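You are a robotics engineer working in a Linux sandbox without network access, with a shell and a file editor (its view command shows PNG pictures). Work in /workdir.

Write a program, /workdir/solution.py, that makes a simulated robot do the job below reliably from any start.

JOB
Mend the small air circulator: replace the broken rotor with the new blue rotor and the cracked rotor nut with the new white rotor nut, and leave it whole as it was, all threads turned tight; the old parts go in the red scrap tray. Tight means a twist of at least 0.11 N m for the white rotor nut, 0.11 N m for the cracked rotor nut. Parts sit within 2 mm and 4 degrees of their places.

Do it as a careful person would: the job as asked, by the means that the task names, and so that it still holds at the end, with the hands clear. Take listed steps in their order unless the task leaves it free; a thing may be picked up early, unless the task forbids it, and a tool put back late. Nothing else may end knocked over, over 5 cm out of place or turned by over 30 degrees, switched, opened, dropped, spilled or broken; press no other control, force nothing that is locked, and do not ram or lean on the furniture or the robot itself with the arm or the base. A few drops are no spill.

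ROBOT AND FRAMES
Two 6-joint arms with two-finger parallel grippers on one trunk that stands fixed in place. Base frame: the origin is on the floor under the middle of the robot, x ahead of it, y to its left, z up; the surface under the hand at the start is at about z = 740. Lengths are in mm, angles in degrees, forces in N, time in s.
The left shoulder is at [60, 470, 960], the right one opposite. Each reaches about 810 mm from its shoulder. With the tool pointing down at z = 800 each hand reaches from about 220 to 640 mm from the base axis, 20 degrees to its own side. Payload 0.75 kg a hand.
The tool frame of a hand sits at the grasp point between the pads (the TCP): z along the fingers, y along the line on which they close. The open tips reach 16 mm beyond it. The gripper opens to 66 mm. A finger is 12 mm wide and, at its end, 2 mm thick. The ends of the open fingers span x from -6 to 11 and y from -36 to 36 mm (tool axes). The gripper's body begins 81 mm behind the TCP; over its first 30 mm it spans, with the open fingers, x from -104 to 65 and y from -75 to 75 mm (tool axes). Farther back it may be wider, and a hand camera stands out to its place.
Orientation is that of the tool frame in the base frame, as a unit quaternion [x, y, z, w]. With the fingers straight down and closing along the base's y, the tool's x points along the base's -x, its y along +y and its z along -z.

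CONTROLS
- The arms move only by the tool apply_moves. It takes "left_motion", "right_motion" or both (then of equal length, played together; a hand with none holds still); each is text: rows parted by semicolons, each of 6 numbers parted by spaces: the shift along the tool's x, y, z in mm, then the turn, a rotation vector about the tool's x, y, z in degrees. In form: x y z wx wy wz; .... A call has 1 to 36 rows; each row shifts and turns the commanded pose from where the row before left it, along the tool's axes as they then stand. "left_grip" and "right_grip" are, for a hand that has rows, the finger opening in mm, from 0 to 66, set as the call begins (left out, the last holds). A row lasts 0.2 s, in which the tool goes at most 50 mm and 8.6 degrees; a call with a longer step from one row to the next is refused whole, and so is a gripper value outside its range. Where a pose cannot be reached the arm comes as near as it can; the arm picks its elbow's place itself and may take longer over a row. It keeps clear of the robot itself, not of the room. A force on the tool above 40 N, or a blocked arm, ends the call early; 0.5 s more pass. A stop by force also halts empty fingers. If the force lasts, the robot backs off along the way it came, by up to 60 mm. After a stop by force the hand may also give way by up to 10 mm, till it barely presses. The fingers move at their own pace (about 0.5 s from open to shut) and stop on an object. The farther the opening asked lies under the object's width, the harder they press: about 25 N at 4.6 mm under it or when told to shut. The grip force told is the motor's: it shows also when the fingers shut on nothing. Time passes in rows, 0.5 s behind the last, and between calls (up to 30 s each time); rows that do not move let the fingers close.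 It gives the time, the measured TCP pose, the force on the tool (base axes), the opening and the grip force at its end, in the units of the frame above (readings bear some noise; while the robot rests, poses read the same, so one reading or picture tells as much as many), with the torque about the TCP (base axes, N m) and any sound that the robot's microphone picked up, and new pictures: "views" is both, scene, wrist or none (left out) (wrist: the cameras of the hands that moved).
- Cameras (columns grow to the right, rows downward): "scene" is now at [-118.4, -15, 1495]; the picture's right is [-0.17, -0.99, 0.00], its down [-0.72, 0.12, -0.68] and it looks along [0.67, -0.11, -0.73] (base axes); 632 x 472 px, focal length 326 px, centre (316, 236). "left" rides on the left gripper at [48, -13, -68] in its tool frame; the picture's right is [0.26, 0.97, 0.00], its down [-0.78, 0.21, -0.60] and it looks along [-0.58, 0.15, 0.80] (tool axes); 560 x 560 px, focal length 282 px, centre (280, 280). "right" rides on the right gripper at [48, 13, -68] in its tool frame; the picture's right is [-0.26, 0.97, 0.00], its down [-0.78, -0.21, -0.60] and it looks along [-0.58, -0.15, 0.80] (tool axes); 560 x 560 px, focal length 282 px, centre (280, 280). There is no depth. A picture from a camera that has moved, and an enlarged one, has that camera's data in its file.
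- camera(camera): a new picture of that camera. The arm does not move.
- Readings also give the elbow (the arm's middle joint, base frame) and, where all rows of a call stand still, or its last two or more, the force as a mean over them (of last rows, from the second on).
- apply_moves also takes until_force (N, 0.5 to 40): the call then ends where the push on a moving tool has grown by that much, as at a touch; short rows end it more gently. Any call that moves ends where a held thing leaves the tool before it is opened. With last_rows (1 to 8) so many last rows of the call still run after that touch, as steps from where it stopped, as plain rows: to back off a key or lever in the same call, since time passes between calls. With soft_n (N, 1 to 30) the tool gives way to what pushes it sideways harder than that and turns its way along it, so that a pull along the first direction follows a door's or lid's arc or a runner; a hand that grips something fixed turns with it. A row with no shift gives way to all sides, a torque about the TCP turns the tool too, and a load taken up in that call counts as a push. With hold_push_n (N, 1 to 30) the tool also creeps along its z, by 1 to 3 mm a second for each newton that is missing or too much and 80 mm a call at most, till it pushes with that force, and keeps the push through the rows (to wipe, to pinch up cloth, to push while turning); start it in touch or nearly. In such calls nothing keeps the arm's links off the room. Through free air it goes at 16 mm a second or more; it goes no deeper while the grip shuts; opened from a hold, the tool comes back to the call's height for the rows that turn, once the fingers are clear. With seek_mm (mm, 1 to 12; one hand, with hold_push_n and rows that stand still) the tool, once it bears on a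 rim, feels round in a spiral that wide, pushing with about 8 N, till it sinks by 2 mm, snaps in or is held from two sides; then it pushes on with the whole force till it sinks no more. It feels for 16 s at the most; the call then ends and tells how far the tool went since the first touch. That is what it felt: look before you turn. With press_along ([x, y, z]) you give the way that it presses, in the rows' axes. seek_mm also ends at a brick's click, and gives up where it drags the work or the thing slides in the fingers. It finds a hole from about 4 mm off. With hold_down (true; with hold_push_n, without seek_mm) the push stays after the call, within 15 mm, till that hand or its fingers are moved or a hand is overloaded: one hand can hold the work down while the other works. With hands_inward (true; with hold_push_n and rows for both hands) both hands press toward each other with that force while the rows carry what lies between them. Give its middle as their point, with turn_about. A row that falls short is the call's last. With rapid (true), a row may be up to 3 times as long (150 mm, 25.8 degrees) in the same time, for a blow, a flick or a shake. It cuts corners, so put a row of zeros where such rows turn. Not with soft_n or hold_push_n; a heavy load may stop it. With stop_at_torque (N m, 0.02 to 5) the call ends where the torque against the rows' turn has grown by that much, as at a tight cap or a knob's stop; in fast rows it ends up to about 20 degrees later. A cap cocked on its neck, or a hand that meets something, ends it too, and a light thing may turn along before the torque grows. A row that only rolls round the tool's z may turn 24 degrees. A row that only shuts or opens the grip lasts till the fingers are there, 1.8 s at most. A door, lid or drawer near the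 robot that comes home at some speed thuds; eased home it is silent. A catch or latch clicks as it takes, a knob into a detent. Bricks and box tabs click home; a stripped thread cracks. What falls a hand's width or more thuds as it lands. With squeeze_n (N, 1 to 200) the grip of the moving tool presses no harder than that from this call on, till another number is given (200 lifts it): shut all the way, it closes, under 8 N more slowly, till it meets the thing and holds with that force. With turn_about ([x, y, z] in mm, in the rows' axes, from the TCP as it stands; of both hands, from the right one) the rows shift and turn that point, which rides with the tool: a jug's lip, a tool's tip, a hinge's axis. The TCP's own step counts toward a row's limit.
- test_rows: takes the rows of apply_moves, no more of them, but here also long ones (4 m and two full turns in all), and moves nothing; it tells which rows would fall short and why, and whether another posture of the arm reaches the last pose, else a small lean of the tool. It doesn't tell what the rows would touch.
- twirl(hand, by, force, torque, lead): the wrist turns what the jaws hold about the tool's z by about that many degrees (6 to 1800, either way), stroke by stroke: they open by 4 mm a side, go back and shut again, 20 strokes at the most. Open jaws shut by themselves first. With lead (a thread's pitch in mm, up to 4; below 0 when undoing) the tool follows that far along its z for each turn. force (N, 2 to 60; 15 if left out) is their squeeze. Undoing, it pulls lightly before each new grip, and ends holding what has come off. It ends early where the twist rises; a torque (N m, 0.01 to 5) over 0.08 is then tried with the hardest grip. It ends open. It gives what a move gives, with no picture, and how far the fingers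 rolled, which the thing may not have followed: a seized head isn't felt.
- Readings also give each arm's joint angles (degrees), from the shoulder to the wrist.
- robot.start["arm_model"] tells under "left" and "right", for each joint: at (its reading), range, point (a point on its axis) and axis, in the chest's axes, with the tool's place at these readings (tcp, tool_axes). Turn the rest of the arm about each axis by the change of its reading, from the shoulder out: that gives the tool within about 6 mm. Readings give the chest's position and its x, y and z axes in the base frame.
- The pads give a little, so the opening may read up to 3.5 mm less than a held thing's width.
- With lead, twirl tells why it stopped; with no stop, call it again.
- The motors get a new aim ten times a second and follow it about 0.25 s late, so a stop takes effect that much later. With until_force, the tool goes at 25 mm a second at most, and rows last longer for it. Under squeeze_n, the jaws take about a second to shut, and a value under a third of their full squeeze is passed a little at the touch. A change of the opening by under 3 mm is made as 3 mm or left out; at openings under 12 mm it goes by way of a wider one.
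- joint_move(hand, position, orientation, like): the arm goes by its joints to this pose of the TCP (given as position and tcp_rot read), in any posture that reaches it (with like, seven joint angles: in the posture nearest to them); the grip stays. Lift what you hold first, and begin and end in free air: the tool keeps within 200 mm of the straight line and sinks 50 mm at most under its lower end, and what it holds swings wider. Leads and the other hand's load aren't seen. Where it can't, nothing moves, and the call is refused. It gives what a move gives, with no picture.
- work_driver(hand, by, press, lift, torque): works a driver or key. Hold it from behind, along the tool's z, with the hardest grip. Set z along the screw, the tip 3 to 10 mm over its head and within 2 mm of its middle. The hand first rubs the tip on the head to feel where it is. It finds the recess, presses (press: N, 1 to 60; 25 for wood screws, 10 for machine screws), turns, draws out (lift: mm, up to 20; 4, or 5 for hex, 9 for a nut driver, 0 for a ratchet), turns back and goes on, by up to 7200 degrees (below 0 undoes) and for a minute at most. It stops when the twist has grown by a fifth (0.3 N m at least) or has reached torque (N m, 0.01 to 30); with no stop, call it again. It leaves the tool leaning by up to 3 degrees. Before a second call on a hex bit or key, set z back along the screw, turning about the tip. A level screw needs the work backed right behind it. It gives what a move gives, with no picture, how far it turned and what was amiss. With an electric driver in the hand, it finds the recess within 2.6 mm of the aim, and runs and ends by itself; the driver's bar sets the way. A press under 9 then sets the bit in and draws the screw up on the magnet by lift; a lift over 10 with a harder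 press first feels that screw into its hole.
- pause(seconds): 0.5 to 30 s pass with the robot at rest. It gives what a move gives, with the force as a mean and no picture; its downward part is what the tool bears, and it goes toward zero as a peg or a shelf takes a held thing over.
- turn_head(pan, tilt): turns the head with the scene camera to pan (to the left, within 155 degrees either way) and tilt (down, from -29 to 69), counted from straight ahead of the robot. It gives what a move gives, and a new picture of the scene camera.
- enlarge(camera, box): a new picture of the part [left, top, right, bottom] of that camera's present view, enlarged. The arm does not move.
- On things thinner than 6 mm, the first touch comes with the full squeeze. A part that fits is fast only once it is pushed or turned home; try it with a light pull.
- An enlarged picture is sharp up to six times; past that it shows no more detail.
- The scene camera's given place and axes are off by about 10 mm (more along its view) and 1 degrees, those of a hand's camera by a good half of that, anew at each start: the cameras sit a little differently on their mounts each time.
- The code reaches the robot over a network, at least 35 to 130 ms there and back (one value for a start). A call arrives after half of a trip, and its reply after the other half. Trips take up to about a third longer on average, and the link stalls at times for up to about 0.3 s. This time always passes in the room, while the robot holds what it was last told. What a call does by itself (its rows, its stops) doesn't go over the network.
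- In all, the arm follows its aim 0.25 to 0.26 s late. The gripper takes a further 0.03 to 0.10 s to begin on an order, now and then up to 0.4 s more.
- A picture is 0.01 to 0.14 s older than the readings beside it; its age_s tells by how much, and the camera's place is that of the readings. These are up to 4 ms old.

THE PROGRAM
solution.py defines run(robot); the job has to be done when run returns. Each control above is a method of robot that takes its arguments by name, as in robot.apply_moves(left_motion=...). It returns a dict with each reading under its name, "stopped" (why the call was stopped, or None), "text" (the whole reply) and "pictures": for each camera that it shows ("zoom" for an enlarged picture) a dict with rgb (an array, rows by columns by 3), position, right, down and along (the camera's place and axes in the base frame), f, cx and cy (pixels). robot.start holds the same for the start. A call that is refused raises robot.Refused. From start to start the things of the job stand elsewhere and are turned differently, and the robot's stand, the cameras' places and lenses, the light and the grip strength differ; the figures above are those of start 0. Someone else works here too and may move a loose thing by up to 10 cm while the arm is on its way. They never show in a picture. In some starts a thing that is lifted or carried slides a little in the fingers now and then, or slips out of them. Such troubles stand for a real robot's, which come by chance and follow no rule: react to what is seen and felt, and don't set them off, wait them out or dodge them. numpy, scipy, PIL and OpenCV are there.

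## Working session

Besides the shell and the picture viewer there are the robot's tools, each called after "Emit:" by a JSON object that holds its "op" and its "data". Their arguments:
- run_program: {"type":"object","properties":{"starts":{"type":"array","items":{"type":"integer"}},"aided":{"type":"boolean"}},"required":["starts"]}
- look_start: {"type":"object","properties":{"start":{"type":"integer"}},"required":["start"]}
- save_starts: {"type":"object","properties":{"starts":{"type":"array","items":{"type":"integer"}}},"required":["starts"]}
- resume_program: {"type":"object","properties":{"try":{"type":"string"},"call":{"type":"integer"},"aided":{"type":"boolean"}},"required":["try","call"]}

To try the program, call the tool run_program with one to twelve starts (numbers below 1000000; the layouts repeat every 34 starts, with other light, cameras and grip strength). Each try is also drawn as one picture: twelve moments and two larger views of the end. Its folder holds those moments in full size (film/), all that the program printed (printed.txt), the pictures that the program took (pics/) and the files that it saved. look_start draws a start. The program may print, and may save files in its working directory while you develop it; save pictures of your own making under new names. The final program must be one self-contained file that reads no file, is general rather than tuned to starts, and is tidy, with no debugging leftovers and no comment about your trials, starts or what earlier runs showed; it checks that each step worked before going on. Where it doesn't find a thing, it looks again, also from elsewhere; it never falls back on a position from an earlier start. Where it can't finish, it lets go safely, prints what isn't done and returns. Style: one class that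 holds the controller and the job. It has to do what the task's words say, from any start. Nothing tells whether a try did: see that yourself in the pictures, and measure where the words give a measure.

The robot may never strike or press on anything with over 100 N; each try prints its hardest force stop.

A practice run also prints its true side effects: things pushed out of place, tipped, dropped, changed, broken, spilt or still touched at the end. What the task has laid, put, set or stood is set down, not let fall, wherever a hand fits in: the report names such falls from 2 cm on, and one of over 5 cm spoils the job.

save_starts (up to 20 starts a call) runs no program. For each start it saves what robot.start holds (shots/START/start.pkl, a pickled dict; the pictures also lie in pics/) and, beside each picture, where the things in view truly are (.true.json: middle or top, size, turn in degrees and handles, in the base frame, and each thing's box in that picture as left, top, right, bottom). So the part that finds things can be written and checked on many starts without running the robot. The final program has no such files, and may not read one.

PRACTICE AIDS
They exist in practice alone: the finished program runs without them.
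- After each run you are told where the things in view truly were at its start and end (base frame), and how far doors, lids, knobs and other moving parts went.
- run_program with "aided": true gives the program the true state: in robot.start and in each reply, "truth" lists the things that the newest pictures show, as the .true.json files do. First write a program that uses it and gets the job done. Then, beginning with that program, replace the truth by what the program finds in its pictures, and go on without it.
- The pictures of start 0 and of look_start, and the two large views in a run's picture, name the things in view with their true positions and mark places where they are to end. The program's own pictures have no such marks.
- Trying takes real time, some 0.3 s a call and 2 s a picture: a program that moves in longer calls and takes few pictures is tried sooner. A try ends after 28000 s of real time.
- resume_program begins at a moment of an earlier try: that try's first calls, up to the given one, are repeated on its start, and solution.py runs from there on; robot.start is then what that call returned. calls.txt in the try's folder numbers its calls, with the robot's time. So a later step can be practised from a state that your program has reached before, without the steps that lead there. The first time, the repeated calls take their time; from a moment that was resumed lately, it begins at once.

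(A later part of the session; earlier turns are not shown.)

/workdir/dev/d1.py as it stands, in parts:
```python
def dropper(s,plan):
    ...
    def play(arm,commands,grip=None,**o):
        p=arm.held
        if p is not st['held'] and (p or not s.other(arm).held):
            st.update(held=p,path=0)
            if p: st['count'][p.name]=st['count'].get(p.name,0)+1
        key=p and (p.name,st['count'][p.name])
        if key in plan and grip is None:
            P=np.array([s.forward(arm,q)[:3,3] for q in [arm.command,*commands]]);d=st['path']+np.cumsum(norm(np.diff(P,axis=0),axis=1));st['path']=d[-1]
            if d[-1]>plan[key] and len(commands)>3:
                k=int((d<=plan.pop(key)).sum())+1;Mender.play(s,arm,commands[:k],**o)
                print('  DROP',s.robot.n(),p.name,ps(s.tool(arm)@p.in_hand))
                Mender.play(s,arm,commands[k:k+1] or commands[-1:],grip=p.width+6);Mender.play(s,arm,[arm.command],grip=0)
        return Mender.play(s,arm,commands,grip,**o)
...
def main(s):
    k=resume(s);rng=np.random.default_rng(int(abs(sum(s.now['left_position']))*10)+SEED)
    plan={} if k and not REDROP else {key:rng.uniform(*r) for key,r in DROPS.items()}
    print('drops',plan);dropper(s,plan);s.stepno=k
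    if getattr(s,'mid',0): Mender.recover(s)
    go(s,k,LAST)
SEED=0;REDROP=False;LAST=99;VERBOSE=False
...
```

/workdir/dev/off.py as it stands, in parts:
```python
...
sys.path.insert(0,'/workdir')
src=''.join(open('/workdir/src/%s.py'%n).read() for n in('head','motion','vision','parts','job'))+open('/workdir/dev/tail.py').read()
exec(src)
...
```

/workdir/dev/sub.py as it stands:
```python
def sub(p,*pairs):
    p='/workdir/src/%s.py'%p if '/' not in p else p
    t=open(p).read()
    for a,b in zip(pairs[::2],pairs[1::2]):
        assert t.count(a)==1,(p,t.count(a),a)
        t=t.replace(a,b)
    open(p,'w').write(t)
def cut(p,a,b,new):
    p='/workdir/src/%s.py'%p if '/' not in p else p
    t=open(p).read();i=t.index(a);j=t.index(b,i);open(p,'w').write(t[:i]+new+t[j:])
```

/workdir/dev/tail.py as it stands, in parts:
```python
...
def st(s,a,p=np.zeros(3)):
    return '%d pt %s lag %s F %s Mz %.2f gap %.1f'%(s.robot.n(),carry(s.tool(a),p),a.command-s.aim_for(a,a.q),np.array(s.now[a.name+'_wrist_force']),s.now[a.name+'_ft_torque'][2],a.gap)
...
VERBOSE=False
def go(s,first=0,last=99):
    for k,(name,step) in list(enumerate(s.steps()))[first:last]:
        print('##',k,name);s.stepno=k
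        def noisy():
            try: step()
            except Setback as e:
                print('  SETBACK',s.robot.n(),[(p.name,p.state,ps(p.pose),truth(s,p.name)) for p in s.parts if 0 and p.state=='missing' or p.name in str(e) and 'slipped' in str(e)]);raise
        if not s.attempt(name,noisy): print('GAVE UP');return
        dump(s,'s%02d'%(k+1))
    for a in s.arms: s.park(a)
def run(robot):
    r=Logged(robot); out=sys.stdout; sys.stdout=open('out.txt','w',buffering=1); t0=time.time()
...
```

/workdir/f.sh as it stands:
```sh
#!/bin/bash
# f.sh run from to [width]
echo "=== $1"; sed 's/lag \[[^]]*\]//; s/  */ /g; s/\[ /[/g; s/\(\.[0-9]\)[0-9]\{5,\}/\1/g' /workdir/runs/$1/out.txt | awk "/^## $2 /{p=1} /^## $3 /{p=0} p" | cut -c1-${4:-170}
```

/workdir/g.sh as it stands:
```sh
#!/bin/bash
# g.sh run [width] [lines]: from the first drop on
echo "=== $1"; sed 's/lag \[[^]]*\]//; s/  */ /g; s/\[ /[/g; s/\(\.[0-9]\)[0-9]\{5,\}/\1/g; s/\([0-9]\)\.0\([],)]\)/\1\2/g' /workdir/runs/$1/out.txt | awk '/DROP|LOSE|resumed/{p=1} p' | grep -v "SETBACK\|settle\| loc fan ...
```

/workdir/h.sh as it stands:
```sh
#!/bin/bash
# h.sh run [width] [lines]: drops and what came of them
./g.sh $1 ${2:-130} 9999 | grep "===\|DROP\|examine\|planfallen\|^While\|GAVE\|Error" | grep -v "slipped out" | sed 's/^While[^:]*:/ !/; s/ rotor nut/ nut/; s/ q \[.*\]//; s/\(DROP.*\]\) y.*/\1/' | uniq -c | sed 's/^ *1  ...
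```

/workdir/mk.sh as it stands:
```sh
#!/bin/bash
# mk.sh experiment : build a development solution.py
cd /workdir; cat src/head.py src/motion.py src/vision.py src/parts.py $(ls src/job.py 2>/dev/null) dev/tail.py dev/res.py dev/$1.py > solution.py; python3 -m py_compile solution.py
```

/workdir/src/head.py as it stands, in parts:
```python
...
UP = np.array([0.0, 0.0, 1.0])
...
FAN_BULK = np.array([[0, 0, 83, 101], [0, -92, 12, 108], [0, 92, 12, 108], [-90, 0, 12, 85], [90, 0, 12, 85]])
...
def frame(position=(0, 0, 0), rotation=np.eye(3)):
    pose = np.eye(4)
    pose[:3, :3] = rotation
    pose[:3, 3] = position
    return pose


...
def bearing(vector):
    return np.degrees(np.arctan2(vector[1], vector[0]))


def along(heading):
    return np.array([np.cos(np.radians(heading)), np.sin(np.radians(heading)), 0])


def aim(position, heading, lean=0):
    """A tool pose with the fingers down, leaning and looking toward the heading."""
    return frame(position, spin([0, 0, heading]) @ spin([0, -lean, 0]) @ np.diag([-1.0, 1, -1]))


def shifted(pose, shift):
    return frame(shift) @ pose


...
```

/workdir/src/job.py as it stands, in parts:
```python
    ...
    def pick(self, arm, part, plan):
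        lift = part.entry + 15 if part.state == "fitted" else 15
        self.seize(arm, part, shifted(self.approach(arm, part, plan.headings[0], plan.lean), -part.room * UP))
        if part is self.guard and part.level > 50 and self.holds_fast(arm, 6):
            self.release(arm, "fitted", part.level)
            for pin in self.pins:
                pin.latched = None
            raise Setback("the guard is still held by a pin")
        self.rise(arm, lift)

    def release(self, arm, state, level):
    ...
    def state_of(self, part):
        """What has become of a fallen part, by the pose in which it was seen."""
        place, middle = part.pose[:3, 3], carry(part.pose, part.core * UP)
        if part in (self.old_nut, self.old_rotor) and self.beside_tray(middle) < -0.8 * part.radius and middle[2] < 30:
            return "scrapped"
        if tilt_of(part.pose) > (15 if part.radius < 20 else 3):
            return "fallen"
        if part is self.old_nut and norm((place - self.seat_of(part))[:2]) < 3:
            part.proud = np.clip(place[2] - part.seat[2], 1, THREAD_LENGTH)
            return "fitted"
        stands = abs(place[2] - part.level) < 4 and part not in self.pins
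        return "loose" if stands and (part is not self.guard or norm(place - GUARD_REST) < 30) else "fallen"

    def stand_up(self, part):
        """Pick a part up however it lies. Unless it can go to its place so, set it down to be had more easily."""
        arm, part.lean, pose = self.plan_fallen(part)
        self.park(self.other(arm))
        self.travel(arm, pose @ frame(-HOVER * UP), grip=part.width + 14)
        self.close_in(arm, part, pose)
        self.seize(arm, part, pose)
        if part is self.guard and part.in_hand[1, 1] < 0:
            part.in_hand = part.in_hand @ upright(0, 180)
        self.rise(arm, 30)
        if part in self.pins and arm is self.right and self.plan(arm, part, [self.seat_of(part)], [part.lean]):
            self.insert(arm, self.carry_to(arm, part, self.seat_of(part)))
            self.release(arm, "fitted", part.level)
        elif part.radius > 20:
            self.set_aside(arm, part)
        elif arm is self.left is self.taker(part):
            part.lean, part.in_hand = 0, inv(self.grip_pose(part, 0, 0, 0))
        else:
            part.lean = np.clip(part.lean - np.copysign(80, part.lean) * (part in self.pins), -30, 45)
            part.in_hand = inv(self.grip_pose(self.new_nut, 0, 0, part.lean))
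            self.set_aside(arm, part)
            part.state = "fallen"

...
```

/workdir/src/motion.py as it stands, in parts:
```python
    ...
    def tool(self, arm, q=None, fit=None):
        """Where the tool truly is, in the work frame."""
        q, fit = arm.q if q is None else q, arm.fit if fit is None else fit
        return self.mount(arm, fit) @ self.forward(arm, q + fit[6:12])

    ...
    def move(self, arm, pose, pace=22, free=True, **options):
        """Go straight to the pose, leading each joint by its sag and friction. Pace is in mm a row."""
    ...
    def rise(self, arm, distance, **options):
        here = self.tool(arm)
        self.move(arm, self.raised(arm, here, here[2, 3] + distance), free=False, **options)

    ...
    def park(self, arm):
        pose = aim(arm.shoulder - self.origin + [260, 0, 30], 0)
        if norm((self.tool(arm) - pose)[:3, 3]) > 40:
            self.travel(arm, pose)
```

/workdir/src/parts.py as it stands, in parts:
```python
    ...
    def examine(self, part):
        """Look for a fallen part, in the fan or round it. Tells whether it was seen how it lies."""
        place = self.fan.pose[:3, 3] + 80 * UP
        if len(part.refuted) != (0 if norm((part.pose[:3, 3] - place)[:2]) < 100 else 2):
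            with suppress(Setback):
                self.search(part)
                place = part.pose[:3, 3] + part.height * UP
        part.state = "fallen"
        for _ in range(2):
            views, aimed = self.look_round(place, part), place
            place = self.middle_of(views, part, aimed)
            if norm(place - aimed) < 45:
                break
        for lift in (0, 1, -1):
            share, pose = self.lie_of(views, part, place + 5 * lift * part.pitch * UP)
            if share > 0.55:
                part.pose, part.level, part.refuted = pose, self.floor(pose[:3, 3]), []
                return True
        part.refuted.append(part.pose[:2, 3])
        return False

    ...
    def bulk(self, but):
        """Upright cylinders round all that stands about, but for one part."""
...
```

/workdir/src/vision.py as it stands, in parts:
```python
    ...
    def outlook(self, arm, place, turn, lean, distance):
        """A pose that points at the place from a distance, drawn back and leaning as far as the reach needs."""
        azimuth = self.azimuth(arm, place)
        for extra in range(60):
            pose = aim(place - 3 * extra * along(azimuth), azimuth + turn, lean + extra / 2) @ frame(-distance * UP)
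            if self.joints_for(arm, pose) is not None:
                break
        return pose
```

```bash
cd /workdir && for d in runs/0[4-7]*_* runs/08[0-6]_*; do [ -f $d/out.txt ] && grep -H "LOSE" $d/out.txt | sed 's/  */ /g' | cut -c6-100; [ ! -f $d/out.txt ] && grep -H "slipped" $d/printed.txt; done; echo; for d in runs/0[4-7]*_* runs/08[0-6]_*; do [ -f $d/out.txt ] && grep -q "^## 0" $d/out.txt && grep -q "^## 5" $d/out.txt && echo ${d##*start}; done | sort -n | uniq -c | awk '{printf "%s(%s) ",$2,$1; n+=$1} END{print "\n",NR,n}'; ./g.sh 089_start7 150 999 | sed -n '/^ 414 exam/,/^ 451/p'; ./g.sh 089_start30 150 999 | tail -16 | head -9
```

```text
051_start3/out.txt: LOSE guard [ -0. 2.7 113.5] y-0.2 t0.1
051_start3/out.txt: print(' LOSE',arm.held.name,ps(s.tool(arm)@arm.held.in_hand));M.lose(s,arm)
055_start9/out.txt: LOSE blue rotor [ 50.5 178.4 118.4] y-21.5 t2.8
067_start17/out.txt: LOSE guard [ -19.24 -421.88 6.49] y0.8 t0.2
067_start17/out.txt: print(' LOSE',arm.held.name,ps(s.tool(arm)@arm.held.in_hand));M.lose(s,arm
073_start26/out.txt: LOSE guard [ -19.8 -409.4 133.9] y0.3 t0.1
073_start26/out.txt: print(' LOSE',arm.held.name,ps(s.tool(arm)@arm.held.in_hand));M.lose(s,arm
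074_start26/out.txt: LOSE guard [ -19.4 -420.4 73.7] y0.5 t0.2
runs/076_start36/printed.txt:While fitting the guard: the guard slipped out of the fingers.
runs/076_start36/printed.txt:While fitting the guard: the guard slipped out of the fingers.
077_start41/out.txt: LOSE guard [ -8.1 -142.9 133.3] y1.1 t1.9
084_start204/out.txt: LOSE guard [ -18. -257.2 137.6] y0.0 t1.1
084_start210/out.txt: LOSE guard [ -1. 1.1 137.3] y-0.0 t0.3
085_start204/out.txt: LOSE guard [ -18.3 -255.6 138. ] y0.3 t1.4
085_start204/out.txt: LOSE guard [ -3.7 -26.7 141.2] y-0.7 t0.2

0(2) 1(3) 2(2) 4(4) 5(3) 7(4) 8(2) 9(5) 11(1) 12(1) 16(1) 17(3) 18(1) 20(4) 22(1) 23(1) 26(3) 28(1) 30(3) 31(1) 33(1) 38(1) 39(1) 43(1) 44(1) 45(1) 46(1) 48(1) 50(1) 51(1) 52(1) 202(1) 203(1) 204(1) 205(1) 206(1) 207(1) 208(1) 209(1) 210(1) 211(1) 
 41 67
 414 examine blue rotor s0.97 mid [-20.2 128.5 14.8] t0 T [([-19, 126, 14], 0)]
 414 approach left blue rotor hd -59 lean 0 roll 0
 418 loc blue rotor h139 s1.00 o0 [-19. 127.3 0.8] y0.8 t0.1 T [-19, 126, 0] y22 t0
 424 lower [-19.8 127.3 25.2] to 23.2/1: 24.9/0.9 23.9/2.1 22.7/1.2 [-18.8 126.7]
 shut 425 pt [-18.9 127. 22.7] F [-1.6 0.7 2. ] Mz 0.03 gap 30.7
 430 NOHOLD blue rotor h27 s0.25 o4 d [-0. 0. -0.] [0. 0. 0.] [-162.8 67.8 33.7] y-1.3 t0.2 T [-161, 63, -3] y29 t57
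 search blue rotor [-122. 80. 0.] y-1.1 t0.0 T [-161, 63, -9] y32 t58
 451 examine blue rotor s0.18 mid [-137.3 70.2 54.4] t53 T [([-161, 63, 52], 58)]
 search blue rotor [-6. 182. 0.] y-6.0 t0.0 T [-4, 184, 0] y86 t0
While fitting the blue rotor: the left arm can't reach a place it needs.
 search blue rotor [-4. 182. 0.] y-6.0 t0.0 T [-4, 184, 0] y86 t0
While fitting the blue rotor: the left arm can't reach a place it needs.
 search blue rotor [-4. 182. 0.] y-6.0 t0.0 T [-4, 184, 0] y86 t0
While fitting the blue rotor: the left arm can't reach a place it needs.
 search blue rotor [-4. 182. 0.] y-6.0 t0.0 T [-4, 184, 0] y86 t0
While fitting the blue rotor: the left arm can't reach a place it needs.
 search blue rotor [-4. 182. 0.] y-6.0 t0.0 T [-4, 184, 0] y86 t0
```

```bash
cd /workdir && python3 - <<'E'
exec(open('/workdir/dev/sub.py').read())
sub('vision','''            pose = aim(place - 3 * extra * along(azimuth), azimuth + turn, lean + extra / 2) @ frame(-distance * UP)
''','''            pose = aim(place - 3 * extra * along(azimuth), azimuth + turn, lean + extra / 2 * (abs(turn) < 90))
            pose = pose @ frame(-distance * UP)
''')
sub('parts','            if share > 0.55:\n                part.pose,','            if share > 0.5:\n                part.pose,')
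sub('job','(15 if part.radius < 20 else 3)','(25 if part.radius < 20 else 3)',
'''        lift = part.entry + 15 if part.state == "fitted" else 15
''','''        height = part.entry + 15 if part.state == "fitted" else 15
''','''        self.rise(arm, lift)
''','''        self.lift(arm, height)

    def lift(self, arm, height):
        """Lift the part just taken, and draw it out if it lay under the fan's rim."""
        self.rise(arm, height)
        place, fan = arm.held.pose[:3, 3], self.bulk(arm.held)[:len(FAN_BULK)]
        overlap = (fan[:, 2] - norm(fan[:, :2] - place[:2], axis=1)).max() + arm.held.radius + 4
        if overlap > 0 and place[2] < 20:
            self.move(arm, shifted(self.tool(arm), 1.5 * overlap * along(bearing(place[:2] - fan[0, :2]))), free=False)
''','''        self.rise(arm, 30)
        if part in self.pins and''','''        self.lift(arm, 25)
        if part in self.pins and''')
E
./g.sh 089_start3 150 999 | sed -n '/DROP 486/,/^## 6/p' | grep -v "tw\|shut" | head -14; grep -c . runs/089_start210/out.txt; ./f.sh 089_start210 3 4 150 | tail -12; for n in 0 2 3 4 5 210; do grep -H "== dump s0[5678]" runs/089_start$n/out.txt | cut -c6-; done
```

```text
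 DROP 486 white rotor nut [0.5 0.2 106. ] y21.1 t0.5
 490 creep [-1.8 -0.2 105.6] 0 err [-2. -1.4 -5.3] Fz -8.2
 491 creep [-1.8 -0.2 105.6] -2 err [-1.9 -1.3 -5.3] Fz -7.1
 492 creep [-1.8 -0.2 105.6] -4 err [-1.2 -1.1 -5.2] Fz -9.7
 499 approach right white rotor nut hd 37 lean 0 roll 135
 504 loc white rotor nut h53 s0.80 o1 [-0.3 -1.7 106.8] y-0.4 t0.0 T [-1, -1, 106] y-61 t0
 620 loc white rotor nut h49 s0.73 o2 [-1.4 -1.5 101.1] y-0.5 t0.0 T [-1, -2, 100] y-37 t0
## 6 fitting the guard
247
## 3 putting the broken rotor in the tray
 310 approach left broken rotor hd -57 lean 30 roll 0
 314 loc fan's rim h71 s0.79 o1 [0.1 -0.5 0.7] y0.7 t0.5 T [0, 0, 0] y1 t0
 315 loc broken rotor h101 s0.72 o1 [0.6 -0.8 72.3] y-20.9 t0.3 T [-7, -3, 72] y1 t0
 320 lower [-0.5 0.3 95.5] to 98.1/1: [-0.5 0.3]
 shut 321 pt [-0.1 0.5 95.5] F [0.8 -1.7 0.4] Mz -0.01 gap 29.4
 326 loc scrap tray h67 s0.84 o1 [-21.4 348.4 1.4] y-0.6 t0.7 T [-20, 354, 0] y0 t0
 329 hold broken rotor h77 s0.75 o0 d [-0.2 -0.4 0.3] [-0.5 0.3 -0.2] [8.6 348.6 35.5] y-23.2 t0.5 T [-2, 349, 34] y-2 t1
 DROP 330 broken rotor [9.4 349.2 4.9] y-23.2 t0.5
 339 loc scrap tray h80 s1.00 o3 [-20.7 348.3 2.4] y-0.6 t1.3 T [-20, 354, 0] y0 t0
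 tint broken rotor 0.37 [-4.7 318.3 22. ] T [-1, 350, 4] y-4 t0
== dump s04 call 339 t 579.9
089_start0/out.txt:== dump s05 call 433 t 776.0
089_start2/out.txt:== dump s05 call 449 t 799.3
089_start3/out.txt:== dump s05 call 440 t 753.8
089_start3/out.txt:== dump s06 call 620 t 1021.8
089_start3/out.txt:== dump s07 call 773 t 1299.5
089_start3/out.txt:== dump s08 call 816 t 1353.6
089_start4/out.txt:== dump s05 call 437 t 787.0
089_start5/out.txt:== dump s05 call 445 t 802.4
089_start210/out.txt:== dump s05 call 449 t 781.0
089_start210/out.txt:== dump s06 call 657 t 1135.2
089_start210/out.txt:== dump s07 call 795 t 1380.2
089_start210/out.txt:== dump s08 call 837 t 1434.8
```

```bash
cd /workdir && python3 - <<'E'
t=open('dev/d1.py').read()
t=t.replace("key=p and (p.name,st['count'][p.name])","key=p and (p.name,s.stepno)")
t=t[:t.index("    go(s,k,LAST)")]+'''    for j in (0,1,6,7):
        if j>=k and go(s,j,j+1,0): break
SEED=1;REDROP=False;VERBOSE=False
DROPS={('guard',1):(30,400),('guard',6):(200,600)}
'''
open('dev/d2.py','w').write(t)
exec(open('/workdir/dev/sub.py').read())
sub('/workdir/dev/tail.py',"def go(s,first=0,last=99):","def go(s,first=0,last=99,park=1):","print('GAVE UP');return","print('GAVE UP');return 1","    for a in s.arms: s.park(a)\ndef run","    for a in s.arms*park: s.park(a)\ndef run")
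E
./mk.sh d2
```

```text
(no output)
```

Emit:
{"op": "run_program", "data": {"starts": [0,1,2,3,4,5,7,20,22,30], "aided": true}}

```text
start 0: the program ran to its end; ended at 2925 s after 1385 calls; force stops 0; side effects: none; picture: runs/090_start0/film.png
truly, at the start (base frame, mm): blue rotor middle [520.0, -61.0, 763.0], turned -90.0 degrees; front guard middle [470.0, -235.0, 864.0], turned -90.0 degrees; white rotor nut middle [326.0, -233.0, 758.0], turned 18.0 degrees; guard pin middle [470.0, -143.0, 854.0], turned -90.0 degrees; guard pin middle [470.0, -327.0, 854.0], turned -90.0 degrees; broken rotor middle [463.0, -238.0, 835.0], turned -90.0 degrees; cracked rotor nut middle [470.0, -235.0, 858.0], turned -90.0 degrees; red scrap tray top [450.0, 119.0, 753.0], turned -90.0 degrees; small fan body middle [470.0, -235.0, 804.0], turned -90.0 degrees; red scrap tray middle [450.0, 119.0, 760.0], turned -90.0 degrees; fan parts board middle [450.0, -170.0, 750.0], turned -90.0 degrees
truly, at the end (base frame, mm): blue rotor middle [520.0, -61.0, 763.0], turned -90.0 degrees; front guard middle [451.0, -655.0, 761.0], turned -90.0 degrees; white rotor nut middle [326.0, -233.0, 758.0], turned 18.0 degrees; guard pin middle [348.0, -97.0, 756.0], turned -39.0 degrees; guard pin middle [323.0, -645.0, 754.0], turned -16.0 degrees; broken rotor middle [464.0, -238.0, 835.0], turned -90.0 degrees; red scrap tray top [450.0, 119.0, 753.0], turned -90.0 degrees; fan parts board middle [450.0, -170.0, 750.0], turned -90.0 degrees; small fan body middle [471.0, -234.0, 804.0], turned -90.0 degrees; red scrap tray middle [450.0, 119.0, 760.0], turned -90.0 degrees; small air circulator leaflet middle [754.0, -249.0, 873.0], turned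 -91.0 degrees

start 1: the program ran to its end; ended at 1101 s after 547 calls; force stops 0; side effects: none; picture: runs/090_start1/film.png
truly, at the start (base frame, mm): blue rotor middle [470.0, 89.0, 763.0], turned -90.0 degrees; front guard middle [420.0, -85.0, 864.0], turned -90.0 degrees; white rotor nut middle [379.0, -235.0, 758.0], turned -95.0 degrees; guard pin middle [420.0, 7.0, 854.0], turned -90.0 degrees; guard pin middle [420.0, -177.0, 854.0], turned -90.0 degrees; broken rotor middle [413.0, -88.0, 835.0], turned -90.0 degrees; cracked rotor nut middle [420.0, -85.0, 858.0], turned -90.0 degrees; red scrap tray top [400.0, 269.0, 753.0], turned -90.0 degrees; fan parts board middle [400.0, -20.0, 750.0], turned -90.0 degrees; small fan body middle [420.0, -85.0, 804.0], turned -90.0 degrees; red scrap tray middle [400.0, 269.0, 760.0], turned -90.0 degrees; small air circulator leaflet middle [699.0, -115.0, 873.0], turned -93.0 degrees
truly, at the end (base frame, mm): blue rotor middle [470.0, 89.0, 763.0], turned -90.0 degrees; front guard middle [400.0, -511.0, 761.0], turned -89.0 degrees; white rotor nut middle [378.0, -234.0, 758.0], turned -96.0 degrees; guard pin middle [405.0, -488.0, 747.0], turned -153.0 degrees; guard pin middle [402.0, -604.0, 753.0], turned -148.0 degrees; broken rotor middle [413.0, -88.0, 835.0], turned -90.0 degrees; cracked rotor nut middle [420.0, -85.0, 858.0], turned -90.0 degrees; red scrap tray top [400.0, 269.0, 753.0], turned -90.0 degrees; red scrap tray middle [400.0, 269.0, 760.0], turned -90.0 degrees; small fan body middle [420.0, -85.0, 804.0], turned -90.0 degrees

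start 2: the program ran to its end; ended at 612 s after 353 calls; force stops 0; side effects: none; picture: runs/090_start2/film.png
truly, at the start (base frame, mm): blue rotor middle [520.0, -11.0, 763.0], turned -90.0 degrees; front guard middle [470.0, -185.0, 864.0], turned -90.0 degrees; white rotor nut middle [290.0, -371.0, 758.0], turned 149.0 degrees; guard pin middle [470.0, -93.0, 854.0], turned -90.0 degrees; guard pin middle [470.0, -277.0, 854.0], turned -90.0 degrees; broken rotor middle [463.0, -188.0, 835.0], turned -90.0 degrees; cracked rotor nut middle [470.0, -185.0, 858.0], turned -90.0 degrees; red scrap tray top [450.0, 169.0, 753.0], turned -90.0 degrees; red scrap tray middle [450.0, 169.0, 760.0], turned -90.0 degrees; small fan body middle [470.0, -185.0, 804.0], turned -90.0 degrees; fan parts board middle [450.0, -120.0, 750.0], turned -90.0 degrees; small air circulator leaflet middle [743.0, -48.0, 873.0], turned -94.0 degrees
truly, at the end (base frame, mm): blue rotor middle [520.0, -11.0, 763.0], turned -90.0 degrees; front guard middle [470.0, -184.0, 864.0], turned -90.0 degrees; white rotor nut middle [290.0, -371.0, 758.0], turned 149.0 degrees; guard pin middle [470.0, -93.0, 854.0], turned -79.0 degrees; guard pin middle [470.0, -277.0, 854.0], turned -101.0 degrees; broken rotor middle [463.0, -188.0, 835.0], turned -90.0 degrees; cracked rotor nut middle [470.0, -185.0, 858.0], turned -90.0 degrees; red scrap tray top [450.0, 169.0, 753.0], turned -90.0 degrees; small fan body middle [470.0, -185.0, 804.0], turned -90.0 degrees; fan parts board middle [450.0, -120.0, 750.0], turned -90.0 degrees; small air circulator leaflet middle [743.0, -48.0, 873.0], turned -94.0 degrees; red scrap tray middle [450.0, 169.0, 760.0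], turned -90.0 degrees

start 3: the program ran to its end; ended at 717 s after 421 calls; force stops 0; side effects: none; picture: runs/090_start3/film.png
truly, at the start (base frame, mm): blue rotor middle [470.0, -11.0, 763.0], turned -90.0 degrees; front guard middle [420.0, -185.0, 864.0], turned -90.0 degrees; white rotor nut middle [393.0, -373.0, 758.0], turned -152.0 degrees; guard pin middle [420.0, -93.0, 854.0], turned -90.0 degrees; guard pin middle [420.0, -277.0, 854.0], turned -90.0 degrees; broken rotor middle [413.0, -188.0, 835.0], turned -90.0 degrees; cracked rotor nut middle [420.0, -185.0, 858.0], turned -90.0 degrees; red scrap tray top [400.0, 169.0, 753.0], turned -90.0 degrees; red scrap tray middle [400.0, 169.0, 760.0], turned -90.0 degrees; fan parts board middle [400.0, -120.0, 750.0], turned -90.0 degrees; small fan body middle [420.0, -185.0, 804.0], turned -90.0 degrees
truly, at the end (base frame, mm): blue rotor middle [470.0, -11.0, 763.0], turned -90.0 degrees; front guard middle [420.0, -184.0, 864.0], turned -90.0 degrees; white rotor nut middle [393.0, -373.0, 758.0], turned -152.0 degrees; guard pin middle [420.0, -93.0, 854.0], turned 160.0 degrees; guard pin middle [420.0, -277.0, 854.0], turned -79.0 degrees; broken rotor middle [413.0, -188.0, 835.0], turned -90.0 degrees; cracked rotor nut middle [420.0, -185.0, 858.0], turned -90.0 degrees; red scrap tray top [400.0, 169.0, 753.0], turned -90.0 degrees; small fan body middle [420.0, -185.0, 804.0], turned -90.0 degrees; fan parts board middle [400.0, -120.0, 750.0], turned -90.0 degrees; small air circulator leaflet middle [711.0, -205.0, 873.0], turned -84.0 degrees; red scrap tray middle [400.0, 169.0, 760.0], turned -90.0 degrees

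start 4: the program ran to its end; ended at 851 s after 391 calls; force stops 0; side effects: none; picture: runs/090_start4/film.png
truly, at the start (base frame, mm): blue rotor middle [570.0, -61.0, 763.0], turned -90.0 degrees; front guard middle [520.0, -235.0, 864.0], turned -90.0 degrees; white rotor nut middle [428.0, -437.0, 758.0], turned -89.0 degrees; guard pin middle [520.0, -327.0, 854.0], turned -90.0 degrees; broken rotor middle [513.0, -238.0, 835.0], turned -90.0 degrees; cracked rotor nut middle [520.0, -235.0, 858.0], turned -90.0 degrees; red scrap tray top [500.0, 119.0, 753.0], turned -90.0 degrees; red scrap tray middle [500.0, 119.0, 760.0], turned -90.0 degrees; small fan body middle [520.0, -235.0, 804.0], turned -90.0 degrees; fan parts board middle [500.0, -170.0, 750.0], turned -90.0 degrees
truly, at the end (base frame, mm): blue rotor middle [570.0, -61.0, 763.0], turned -90.0 degrees; front guard middle [501.0, -655.0, 761.0], turned -91.0 degrees; white rotor nut middle [428.0, -437.0, 758.0], turned -89.0 degrees; guard pin middle [504.0, -296.0, 807.0], turned -117.0 degrees; guard pin middle [477.0, -650.0, 752.0], turned 140.0 degrees; broken rotor middle [513.0, -238.0, 835.0], turned -87.0 degrees; cracked rotor nut middle [520.0, -235.0, 858.0], turned -90.0 degrees; red scrap tray top [500.0, 119.0, 753.0], turned -90.0 degrees; small fan body middle [520.0, -235.0, 804.0], turned -90.0 degrees; red scrap tray middle [500.0, 119.0, 760.0], turned -90.0 degrees

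start 5: the program ran to its end; ended at 968 s after 530 calls; force stops 0; side effects: none; picture: runs/090_start5/film.png
truly, at the start (base frame, mm): blue rotor middle [520.0, 39.0, 763.0], turned -90.0 degrees; front guard middle [470.0, -135.0, 864.0], turned -90.0 degrees; white rotor nut middle [303.0, -200.0, 758.0], turned 144.0 degrees; guard pin middle [470.0, -43.0, 854.0], turned -90.0 degrees; guard pin middle [470.0, -227.0, 854.0], turned -90.0 degrees; broken rotor middle [463.0, -138.0, 835.0], turned -90.0 degrees; cracked rotor nut middle [470.0, -135.0, 858.0], turned -90.0 degrees; red scrap tray top [450.0, 219.0, 753.0], turned -90.0 degrees; small fan body middle [470.0, -135.0, 804.0], turned -90.0 degrees; red scrap tray middle [450.0, 219.0, 760.0], turned -90.0 degrees; fan parts board middle [450.0, -70.0, 750.0], turned -90.0 degrees
truly, at the end (base frame, mm): blue rotor middle [520.0, 39.0, 763.0], turned -90.0 degrees; front guard middle [445.0, -552.0, 761.0], turned -93.0 degrees; white rotor nut middle [303.0, -200.0, 758.0], turned 144.0 degrees; guard pin middle [456.0, -649.0, 753.0], turned 0.0 degrees; guard pin middle [446.0, -616.0, 752.0], turned 119.0 degrees; broken rotor middle [463.0, -138.0, 835.0], turned -90.0 degrees; cracked rotor nut middle [470.0, -135.0, 858.0], turned -90.0 degrees; red scrap tray top [450.0, 219.0, 753.0], turned -90.0 degrees; red scrap tray middle [450.0, 219.0, 760.0], turned -90.0 degrees; small fan body middle [470.0, -135.0, 804.0], turned -90.0 degrees

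start 7: the program ran to its end; ended at 721 s after 362 calls; force stops 0; side effects: none; picture: runs/090_start7/film.png
truly, at the start (base frame, mm): blue rotor middle [520.0, 139.0, 763.0], turned -90.0 degrees; front guard middle [470.0, -35.0, 864.0], turned -90.0 degrees; white rotor nut middle [310.0, -227.0, 758.0], turned 81.0 degrees; guard pin middle [470.0, 57.0, 854.0], turned -90.0 degrees; guard pin middle [470.0, -127.0, 854.0], turned -90.0 degrees; broken rotor middle [463.0, -38.0, 835.0], turned -90.0 degrees; cracked rotor nut middle [470.0, -35.0, 858.0], turned -90.0 degrees; red scrap tray top [450.0, 319.0, 753.0], turned -90.0 degrees; small fan body middle [470.0, -35.0, 804.0], turned -90.0 degrees; fan parts board middle [450.0, 30.0, 750.0], turned -90.0 degrees; red scrap tray middle [450.0, 319.0, 760.0], turned -90.0 degrees
truly, at the end (base frame, mm): blue rotor middle [520.0, 139.0, 763.0], turned -90.0 degrees; front guard middle [456.0, -452.0, 763.0], turned -90.0 degrees; white rotor nut middle [310.0, -227.0, 758.0], turned 81.0 degrees; guard pin middle [494.0, -433.0, 747.0], turned -44.0 degrees; guard pin middle [434.0, -389.0, 753.0], turned 71.0 degrees; broken rotor middle [462.0, -38.0, 835.0], turned -90.0 degrees; cracked rotor nut middle [469.0, -35.0, 858.0], turned -90.0 degrees; red scrap tray top [450.0, 319.0, 753.0], turned -90.0 degrees; red scrap tray middle [450.0, 319.0, 760.0], turned -90.0 degrees; small fan body middle [469.0, -35.0, 804.0], turned -90.0 degrees

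start 20: the program ran to its end; ended at 806 s after 458 calls; force stops 0; side effects: sf pin0 is still touched; picture: runs/090_start20/film.png
truly, at the start (base frame, mm): blue rotor middle [499.0, 98.0, 763.0], turned -90.0 degrees; front guard middle [470.0, -85.0, 864.0], turned -90.0 degrees; white rotor nut middle [335.0, -107.0, 758.0], turned -148.0 degrees; guard pin middle [470.0, 7.0, 854.0], turned -90.0 degrees; guard pin middle [470.0, -177.0, 854.0], turned -90.0 degrees; broken rotor middle [463.0, -88.0, 835.0], turned -90.0 degrees; red scrap tray top [450.0, 269.0, 753.0], turned -90.0 degrees; small fan body middle [470.0, -85.0, 804.0], turned -90.0 degrees; fan parts board middle [450.0, -20.0, 750.0], turned -90.0 degrees; red scrap tray middle [450.0, 269.0, 760.0], turned -90.0 degrees
truly, at the end (base frame, mm): blue rotor middle [499.0, 98.0, 763.0], turned -90.0 degrees; front guard middle [449.0, -506.0, 761.0], turned -92.0 degrees; white rotor nut middle [335.0, -107.0, 758.0], turned -148.0 degrees; guard pin middle [513.0, -337.0, 791.0], turned 172.0 degrees; broken rotor middle [463.0, -88.0, 835.0], turned -90.0 degrees; cracked rotor nut middle [470.0, -85.0, 858.0], turned -90.0 degrees; red scrap tray top [450.0, 269.0, 753.0], turned -90.0 degrees; small fan body middle [470.0, -85.0, 804.0], turned -90.0 degrees; fan parts board middle [450.0, -20.0, 750.0], turned -90.0 degrees; red scrap tray middle [450.0, 269.0, 760.0], turned -90.0 degrees; small air circulator leaflet middle [765.0, -8.0, 873.0], turned -100.0 degrees

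start 22: the program ran to its end; ended at 1500 s after 718 calls; force stops 0; side effects: sf pin0 is still touched; picture: runs/090_start22/film.png
truly, at the start (base frame, mm): blue rotor middle [570.0, -11.0, 763.0], turned -90.0 degrees; front guard middle [520.0, -185.0, 864.0], turned -90.0 degrees; white rotor nut middle [405.0, -328.0, 758.0], turned -147.0 degrees; guard pin middle [520.0, -93.0, 854.0], turned -90.0 degrees; guard pin middle [520.0, -277.0, 854.0], turned -90.0 degrees; broken rotor middle [513.0, -188.0, 835.0], turned -90.0 degrees; red scrap tray top [500.0, 169.0, 753.0], turned -90.0 degrees; small fan body middle [520.0, -185.0, 804.0], turned -90.0 degrees; red scrap tray middle [500.0, 169.0, 760.0], turned -90.0 degrees; fan parts board middle [500.0, -120.0, 750.0], turned -90.0 degrees
truly, at the end (base frame, mm): blue rotor middle [570.0, -11.0, 763.0], turned -90.0 degrees; front guard middle [499.0, -604.0, 761.0], turned 94.0 degrees; guard pin middle [364.0, -101.0, 793.0], turned -115.0 degrees; broken rotor middle [513.0, -188.0, 835.0], turned -90.0 degrees; red scrap tray top [500.0, 169.0, 753.0], turned -90.0 degrees; fan parts board middle [500.0, -120.0, 750.0], turned -90.0 degrees; small fan body middle [520.0, -185.0, 804.0], turned -90.0 degrees; red scrap tray middle [500.0, 169.0, 760.0], turned -90.0 degrees; small air circulator leaflet middle [788.0, -119.0, 873.0], turned -93.0 degrees

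start 30: the program ran to its end; ended at 2525 s after 1260 calls; force stops 0; side effects: none; picture: runs/090_start30/film.png
truly, at the start (base frame, mm): blue rotor middle [568.0, -2.0, 763.0], turned -4.0 degrees; front guard middle [570.0, -185.0, 864.0], turned -90.0 degrees; white rotor nut middle [586.0, -320.0, 758.0], turned 122.0 degrees; guard pin middle [570.0, -277.0, 854.0], turned -90.0 degrees; broken rotor middle [563.0, -188.0, 835.0], turned -90.0 degrees; cracked rotor nut middle [570.0, -185.0, 858.0], turned -90.0 degrees; red scrap tray top [550.0, 169.0, 753.0], turned -90.0 degrees; small fan body middle [570.0, -185.0, 804.0], turned -90.0 degrees; fan parts board middle [550.0, -120.0, 750.0], turned -90.0 degrees; red scrap tray middle [550.0, 169.0, 760.0], turned -90.0 degrees
truly, at the end (base frame, mm): blue rotor middle [568.0, -2.0, 763.0], turned -3.0 degrees; front guard middle [544.0, -599.0, 761.0], turned -91.0 degrees; white rotor nut middle [586.0, -320.0, 758.0], turned 122.0 degrees; guard pin middle [548.0, -558.0, 747.0], turned 179.0 degrees; guard pin middle [543.0, -692.0, 752.0], turned -115.0 degrees; broken rotor middle [563.0, -188.0, 835.0], turned -90.0 degrees; cracked rotor nut middle [570.0, -185.0, 858.0], turned -90.0 degrees; red scrap tray top [550.0, 169.0, 753.0], turned -90.0 degrees; small fan body middle [570.0, -185.0, 804.0], turned -90.0 degrees; red scrap tray middle [550.0, 169.0, 760.0], turned -90.0 degrees
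```

```bash
cd /workdir && sed -i 's/DROP\\|examine/DROP\\| land guard pin\\|HOLD guard pin\\|examine/; s/s\/ rotor nut\/ nut\/;/s\/ rotor nut\/ nut\/; s\/guard pin\/pin\/;/' h.sh; for n in 0 1 4 5 7 20 22 30; do ./h.sh 090_start$n 120 17; done
```

```text
=== 090_start0
DROP 117 guard [-7.7 -146.4 140.5]
148 examine guard s0.81 mid [-23.8 -149. 69.1] t44 T [([-25, -150, 69], 45)]
planfallen right rel 0 tool tilt 44 room 82
189 examine pin s0.73 mid [-25.2 -89.4 7.8] t80 T [([-25, -89, 7], 81), ([-147, -410, 5], 143)]
planfallen right rel 100 tool tilt 20 room 5
220 examine pin s0.80 mid [-124.3 143.9 7.7] t80 T [([-125, 144, 7], 82), ([-147, -410, 5], 143)]
planfallen right rel 55 tool tilt 25 room 20
234 NOHOLD pin h10 s0.48 o1 d [0. -0. 0.] [0. 0. 0.] [-116.2 139.5 30.8] y51.9 t0.5 T [-117, 140, 33] y268 t81
253 examine pin s0.84 mid [-121.5 137.4 7.7] t80 T [([-122, 137, 7], 81), ([-147, -410, 5], 143)]
planfallen right rel 55 tool tilt 25 room 20
263 NOHOLD pin h8 s0.38 o1 d [0. -0. 0.] [0. 0. 0.] [-118.6 139.7 31.1] y52.1 t0.2 T [-119, 139, 34] y267 t82
282 examine pin s0.83 mid [-119.8 139.4 7.8] t80 T [([-120, 139, 7], 81), ([-147, -410, 5], 143)]
planfallen right rel 55 tool tilt 25 room 20
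295 NOHOLD pin h7 s0.33 o1 d [0. -0. 0.] [0. 0. 0.] [-120.8 140.2 30.4] y52.2 t0.0 T [-122, 139, 33] y263 t83
314 examine pin s0.85 mid [-118.2 138.1 8. ] t79 T [([-119, 138, 7], 81), ([-147, -410, 5], 143)]
planfallen right rel 55 tool tilt 24 room 20
=== 090_start1
DROP 130 guard [-7.3 -229.8 87.2]
153 examine guard s0.78 mid [-6.7 -231.4 26.3] t4 T [([-6, -231, 26], 4)]
planfallen right rel 0 tool tilt 4 room 51
DROP 194 guard [-0.9 -5.2 144.5]
219 examine guard s0.88 mid [0. -0. 115.1] t0 T [([0, 1, 115], 0)]
planfallen right rel 0 tool tilt 0 room 97
255 examine pin s0.11 mid [-10.2 1.7 79.5] t142 T [([-21, -334, 13], 0), ([-38, -68, 7], 81)]
270 examine pin s0.48 mid [-38.1 -68.4 7.5] t81 T [([-21, -334, 13], 0), ([-38, -68, 7], 81)]
311 examine pin s0.51 mid [-37.9 -68.7 5.7] t66 T [([-21, -334, 13], 0), ([-38, -68, 7], 81)]
planfallen right rel -15 tool tilt 51 room 7
355 land pin n29 z0 11 at [-0.8 -0.3 0.3 0. ] end [-1.5 -1.7 -9.7 0. ] F4
378 examine pin s0.15 mid [-2.8 4.6 82.3] t126 T [([-15, -403, -2], 81), ([-18, -519, 4], 13)]
388 examine pin s0.12 mid [-3.7 5.4 80.8] t114 T [([-15, -403, -2], 81), ([-18, -519, 4], 13)]
430 examine pin s0.15 mid [4.2 -4.5 81.1] t125 T [([-15, -403, -2], 81), ([-18, -519, 4], 13)]
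472 examine pin s0.11 mid [-3.6 5.3 80.8] t114 T [([-15, -403, -2], 81), ([-18, -519, 4], 13)]
7  ! the fallen pin isn't found.
=== 090_start4
DROP 121 guard [-4. -62.8 136.5]
146 examine guard s0.82 mid [-12.8 -121.7 77.2] t42 T [([-13, -123, 77], 43)]
planfallen right rel 0 tool tilt 42 room 72
189 examine pin s0.40 mid [-19.8 -61.3 56.5] t18 T [([-16, -61, 58], 40), ([-43, -415, 3], 180)]
214 examine pin s0.40 mid [-20.6 -57.6 68.1] t159 T [([-16, -61, 58], 40)]
265 examine pin s0.46 mid [-20.2 -60.9 56.1] t15 T [([-16, -61, 58], 40)]
316 examine pin s0.43 mid [-20.5 -60.9 56.2] t16 T [([-16, -61, 58], 40)]
7  ! the fallen pin isn't found.
GAVE UP
=== 090_start5
DROP 136 guard [-10.2 -197.6 140.6]
157 examine guard s1.00 mid [-13.4 -200. 20.8] t0 T [([-13, -200, 21], 0)]
planfallen right rel 0 tool tilt 0 room 22
196 examine pin s0.83 mid [-23.6 -73.4 8.5] t83 T [([-24, -74, 7], 81)]
planfallen right rel -35 tool tilt 48 room 12
237 land pin n27 z0 11 at [0.1 0.4 0.2 -0. ] end [-0.8 0.8 -6.3 -0. ] F5
271 land pin [0.7 0. 0. ] n29 z0 13 at [-0.1 -0.1 -0.3 -0. ] end [-0.6 1.4 -5.8 -0. ] F4
300 land pin [0.7 0. 0. ] n24 z0 14 at [-0.1 0.3 -0.2 -0. ] end [-0.3 0.5 -0.7 -0. ] F4
338 land pin [0.7 -0.3 0. ] n33 z0 13 at [0. -0.5 0.1 -0. ] end [0.3 -0.8 -9.3 -0. ] F6
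361 examine pin s0.15 mid [-2.8 8.8 69.2] t133 T [([-14, -514, 4], 0), ([-24, -481, 3], 180)]
371 examine pin s0.15 mid [10.1 -6.9 74.5] t55 T [([-14, -514, 4], 0), ([-24, -481, 3], 180)]
413 examine pin s0.17 mid [-3. 4.5 82.1] t125 T []
455 examine pin s0.16 mid [-3.1 10. 69.8] t136 T []
7  ! the fallen pin isn't found.
GAVE UP
=== 090_start7
DROP 123 guard [-5.3 -129.5 134.7]
154 examine guard s0.81 mid [-38.2 -132.6 70.7] t46 T [([-39, -133, 70], 47)]
planfallen right rel 0 tool tilt 46 room 75
194 examine pin s0.15 mid [-8.2 5.1 73.7] t129 T [([24, -398, -2], 81), ([-36, -354, 4], 178)]
204 examine pin s0.14 mid [-9.2 4.4 74.2] t142 T [([24, -398, -2], 81), ([-36, -354, 4], 178)]
245 examine pin s0.14 mid [-1.6 6. 82. ] t125 T []
286 examine pin s0.17 mid [-7. 7.4 69.1] t133 T []
7  ! the fallen pin isn't found.
GAVE UP
=== 090_start20
DROP 131 guard [-9.6 -219.7 140.7]
152 examine guard s0.90 mid [-9.8 -219.6 21.2] t0 T [([-10, -220, 21], 0)]
planfallen right rel 0 tool tilt 0 room 32
189 examine pin s0.89 mid [-49.8 -135.3 7.5] t80 T [([-50, -135, 7], 81), ([-20, -512, 4], 2)]
planfallen right rel 95 tool tilt 15 room 6
204 NOHOLD pin h29 s0.59 o3 d [0. -0. 0.] [0. 0. 0.] [49. -249.2 29.5] y16.3 t0.1 T [49, -249, 28] y239 t81
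223 examine pin s0.86 mid [48.9 -249.7 8.1] t80 T [([49, -249, 7], 81), ([-20, -512, 4], 2)]
planfallen right rel 55 tool tilt 25 room 41
255 land pin n17 z0 11 at [0.4 -0.1 0.3 -0. ] end [-0.1 0.1 -0.6 -0. ] F4
282 land pin [1. 0.3 0. ] n22 z0 11 at [1.3 0.1 0.5 -0. ] end [1.6 -0.2 -0.1 -0. ] F5
309 land pin [0.7 -1. 0. ] n22 z0 12 at [-0.1 -0.7 0.7 -0. ] end [0.2 -0.8 -0.2 -0. ] F4
336 land pin [-0.7 1. 0. ] n22 z0 12 at [0.8 1.5 -0.2 -0. ] end [0.8 1.5 -0.2 -0. ] F4
361 land pin [-1.3 -0.3 0. ] n20 z0 12 at [-1.2 0.5 0.8 -0. ] end [-1.2 0.5 0.8 -0. ] F4
386 land pin [0. -1.7 0. ] n20 z0 12 at [-2.1 -1.1 0.7 -0. ] end [-2.1 -1.1 0.7 -0. ] F5
410 land pin [0.7 -1.7 0. ] n19 z0 12 at [-0.1 -2.1 0.7 -0. ] end [-0.3 -2.2 0.7 -0. ] F4
! the pin doesn't go into its place.
=== 090_start22
DROP 130 guard [-10.7 -146.2 137.7]
161 examine guard s0.71 mid [-9.5 -145.1 74.1] t37 T [([-9, -145, 74], 38)]
planfallen right rel 0 tool tilt 37 room 83
199 examine guard s0.79 mid [-22. -417.9 12.2] t0 T [([-21, -417, 12], 0)]
220 examine pin s1.00 mid [86.3 -351.7 3.4] t179 T [([100, -469, -2], 81), ([87, -351, 3], 180)]
planfallen right rel -135 tool tilt 46 room 4
269 examine pin s0.97 mid [98.8 -470. -0.9] t80 T [([100, -469, -2], 81), ([218, -488, 3], 180)]
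planfallen right rel -55 tool tilt 25 room 9
285 NOHOLD pin h13 s0.54 o9 d [0. 0. 0.] [0. 0. 0.] [-161.5 77.9 26.4] y49.9 t0.7 T [-162, 77, 23] y239 t81
304 examine pin s0.96 mid [-163. 76.7 8.3] t80 T [([-163, 76, 7], 81)]
planfallen right rel -60 tool tilt 20 room 18
315 NOHOLD pin h11 s0.48 o7 d [0. -0. 0.] [0. 0. 0.] [-161.1 78.8 29.3] y50.1 t0.5 T [-161, 79, 26] y242 t82
334 examine pin s0.95 mid [-160.6 77.5 8.3] t80 T [([-161, 77, 7], 81)]
planfallen right rel -60 tool tilt 20 room 14
349 NOHOLD pin h11 s0.48 o7 d [0. -0. 0.] [0. 0. 0.] [-160.7 76.1 27.6] y50.2 t0.3 T [-161, 76, 25] y239 t85
368 examine pin s0.95 mid [-156.5 82.4 8.2] t80 T [([-157, 82, 7], 81)]
=== 090_start30
DROP 125 guard [-10.1 -176.1 136.5]
156 examine guard s0.85 mid [-10.4 -174.1 72.2] t35 T [([-10, -175, 71], 36)]
planfallen right rel 0 tool tilt 35 room 88
! the guard isn't seen on its rest.
206 examine guard s0.99 mid [-24.6 -419.9 17.4] t4 T [([-24, -419, 17], 4)]
planfallen right rel 0 tool tilt 4 room 104
243 examine pin s0.81 mid [-112.6 -440.6 -1.4] t79 T [([-22, -373, -2], 81), ([-112, -440, -2], 81)]
planfallen right rel 55 tool tilt 24 room 7
259 NOHOLD pin h7 s0.33 o1 d [0. -0. 0.] [0. 0. 0.] [-41.9 -251. 24.6] y3.6 t0.4 T [-44, -251, 25] y-35 t83
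278 examine pin s0.84 mid [-40.2 -249.8 8.1] t80 T [([-22, -373, -2], 81), ([-40, -249, 7], 81)]
planfallen right rel 55 tool tilt 25 room 42
292 NOHOLD pin h6 s0.30 o1 d [0. -0. 0.] [0. 0. 0.] [-37.3 -248.3 32. ] y3.6 t0.5 T [-38, -248, 35] y-52 t81
311 examine pin s0.84 mid [-41.2 -253.6 8.3] t80 T [([-22, -373, -2], 81), ([-41, -253, 7], 81)]
planfallen right rel 55 tool tilt 25 room 42
325 NOHOLD pin h6 s0.32 o1 d [0. -0. 0.] [0. 0. 0.] [-42.2 -249.1 28.9] y3.4 t0.3 T [-43, -249, 31] y-19 t84
344 examine pin s0.79 mid [-40.9 -245.8 8.4] t80 T [([-22, -373, -2], 81), ([-40, -245, 7], 81)]
```

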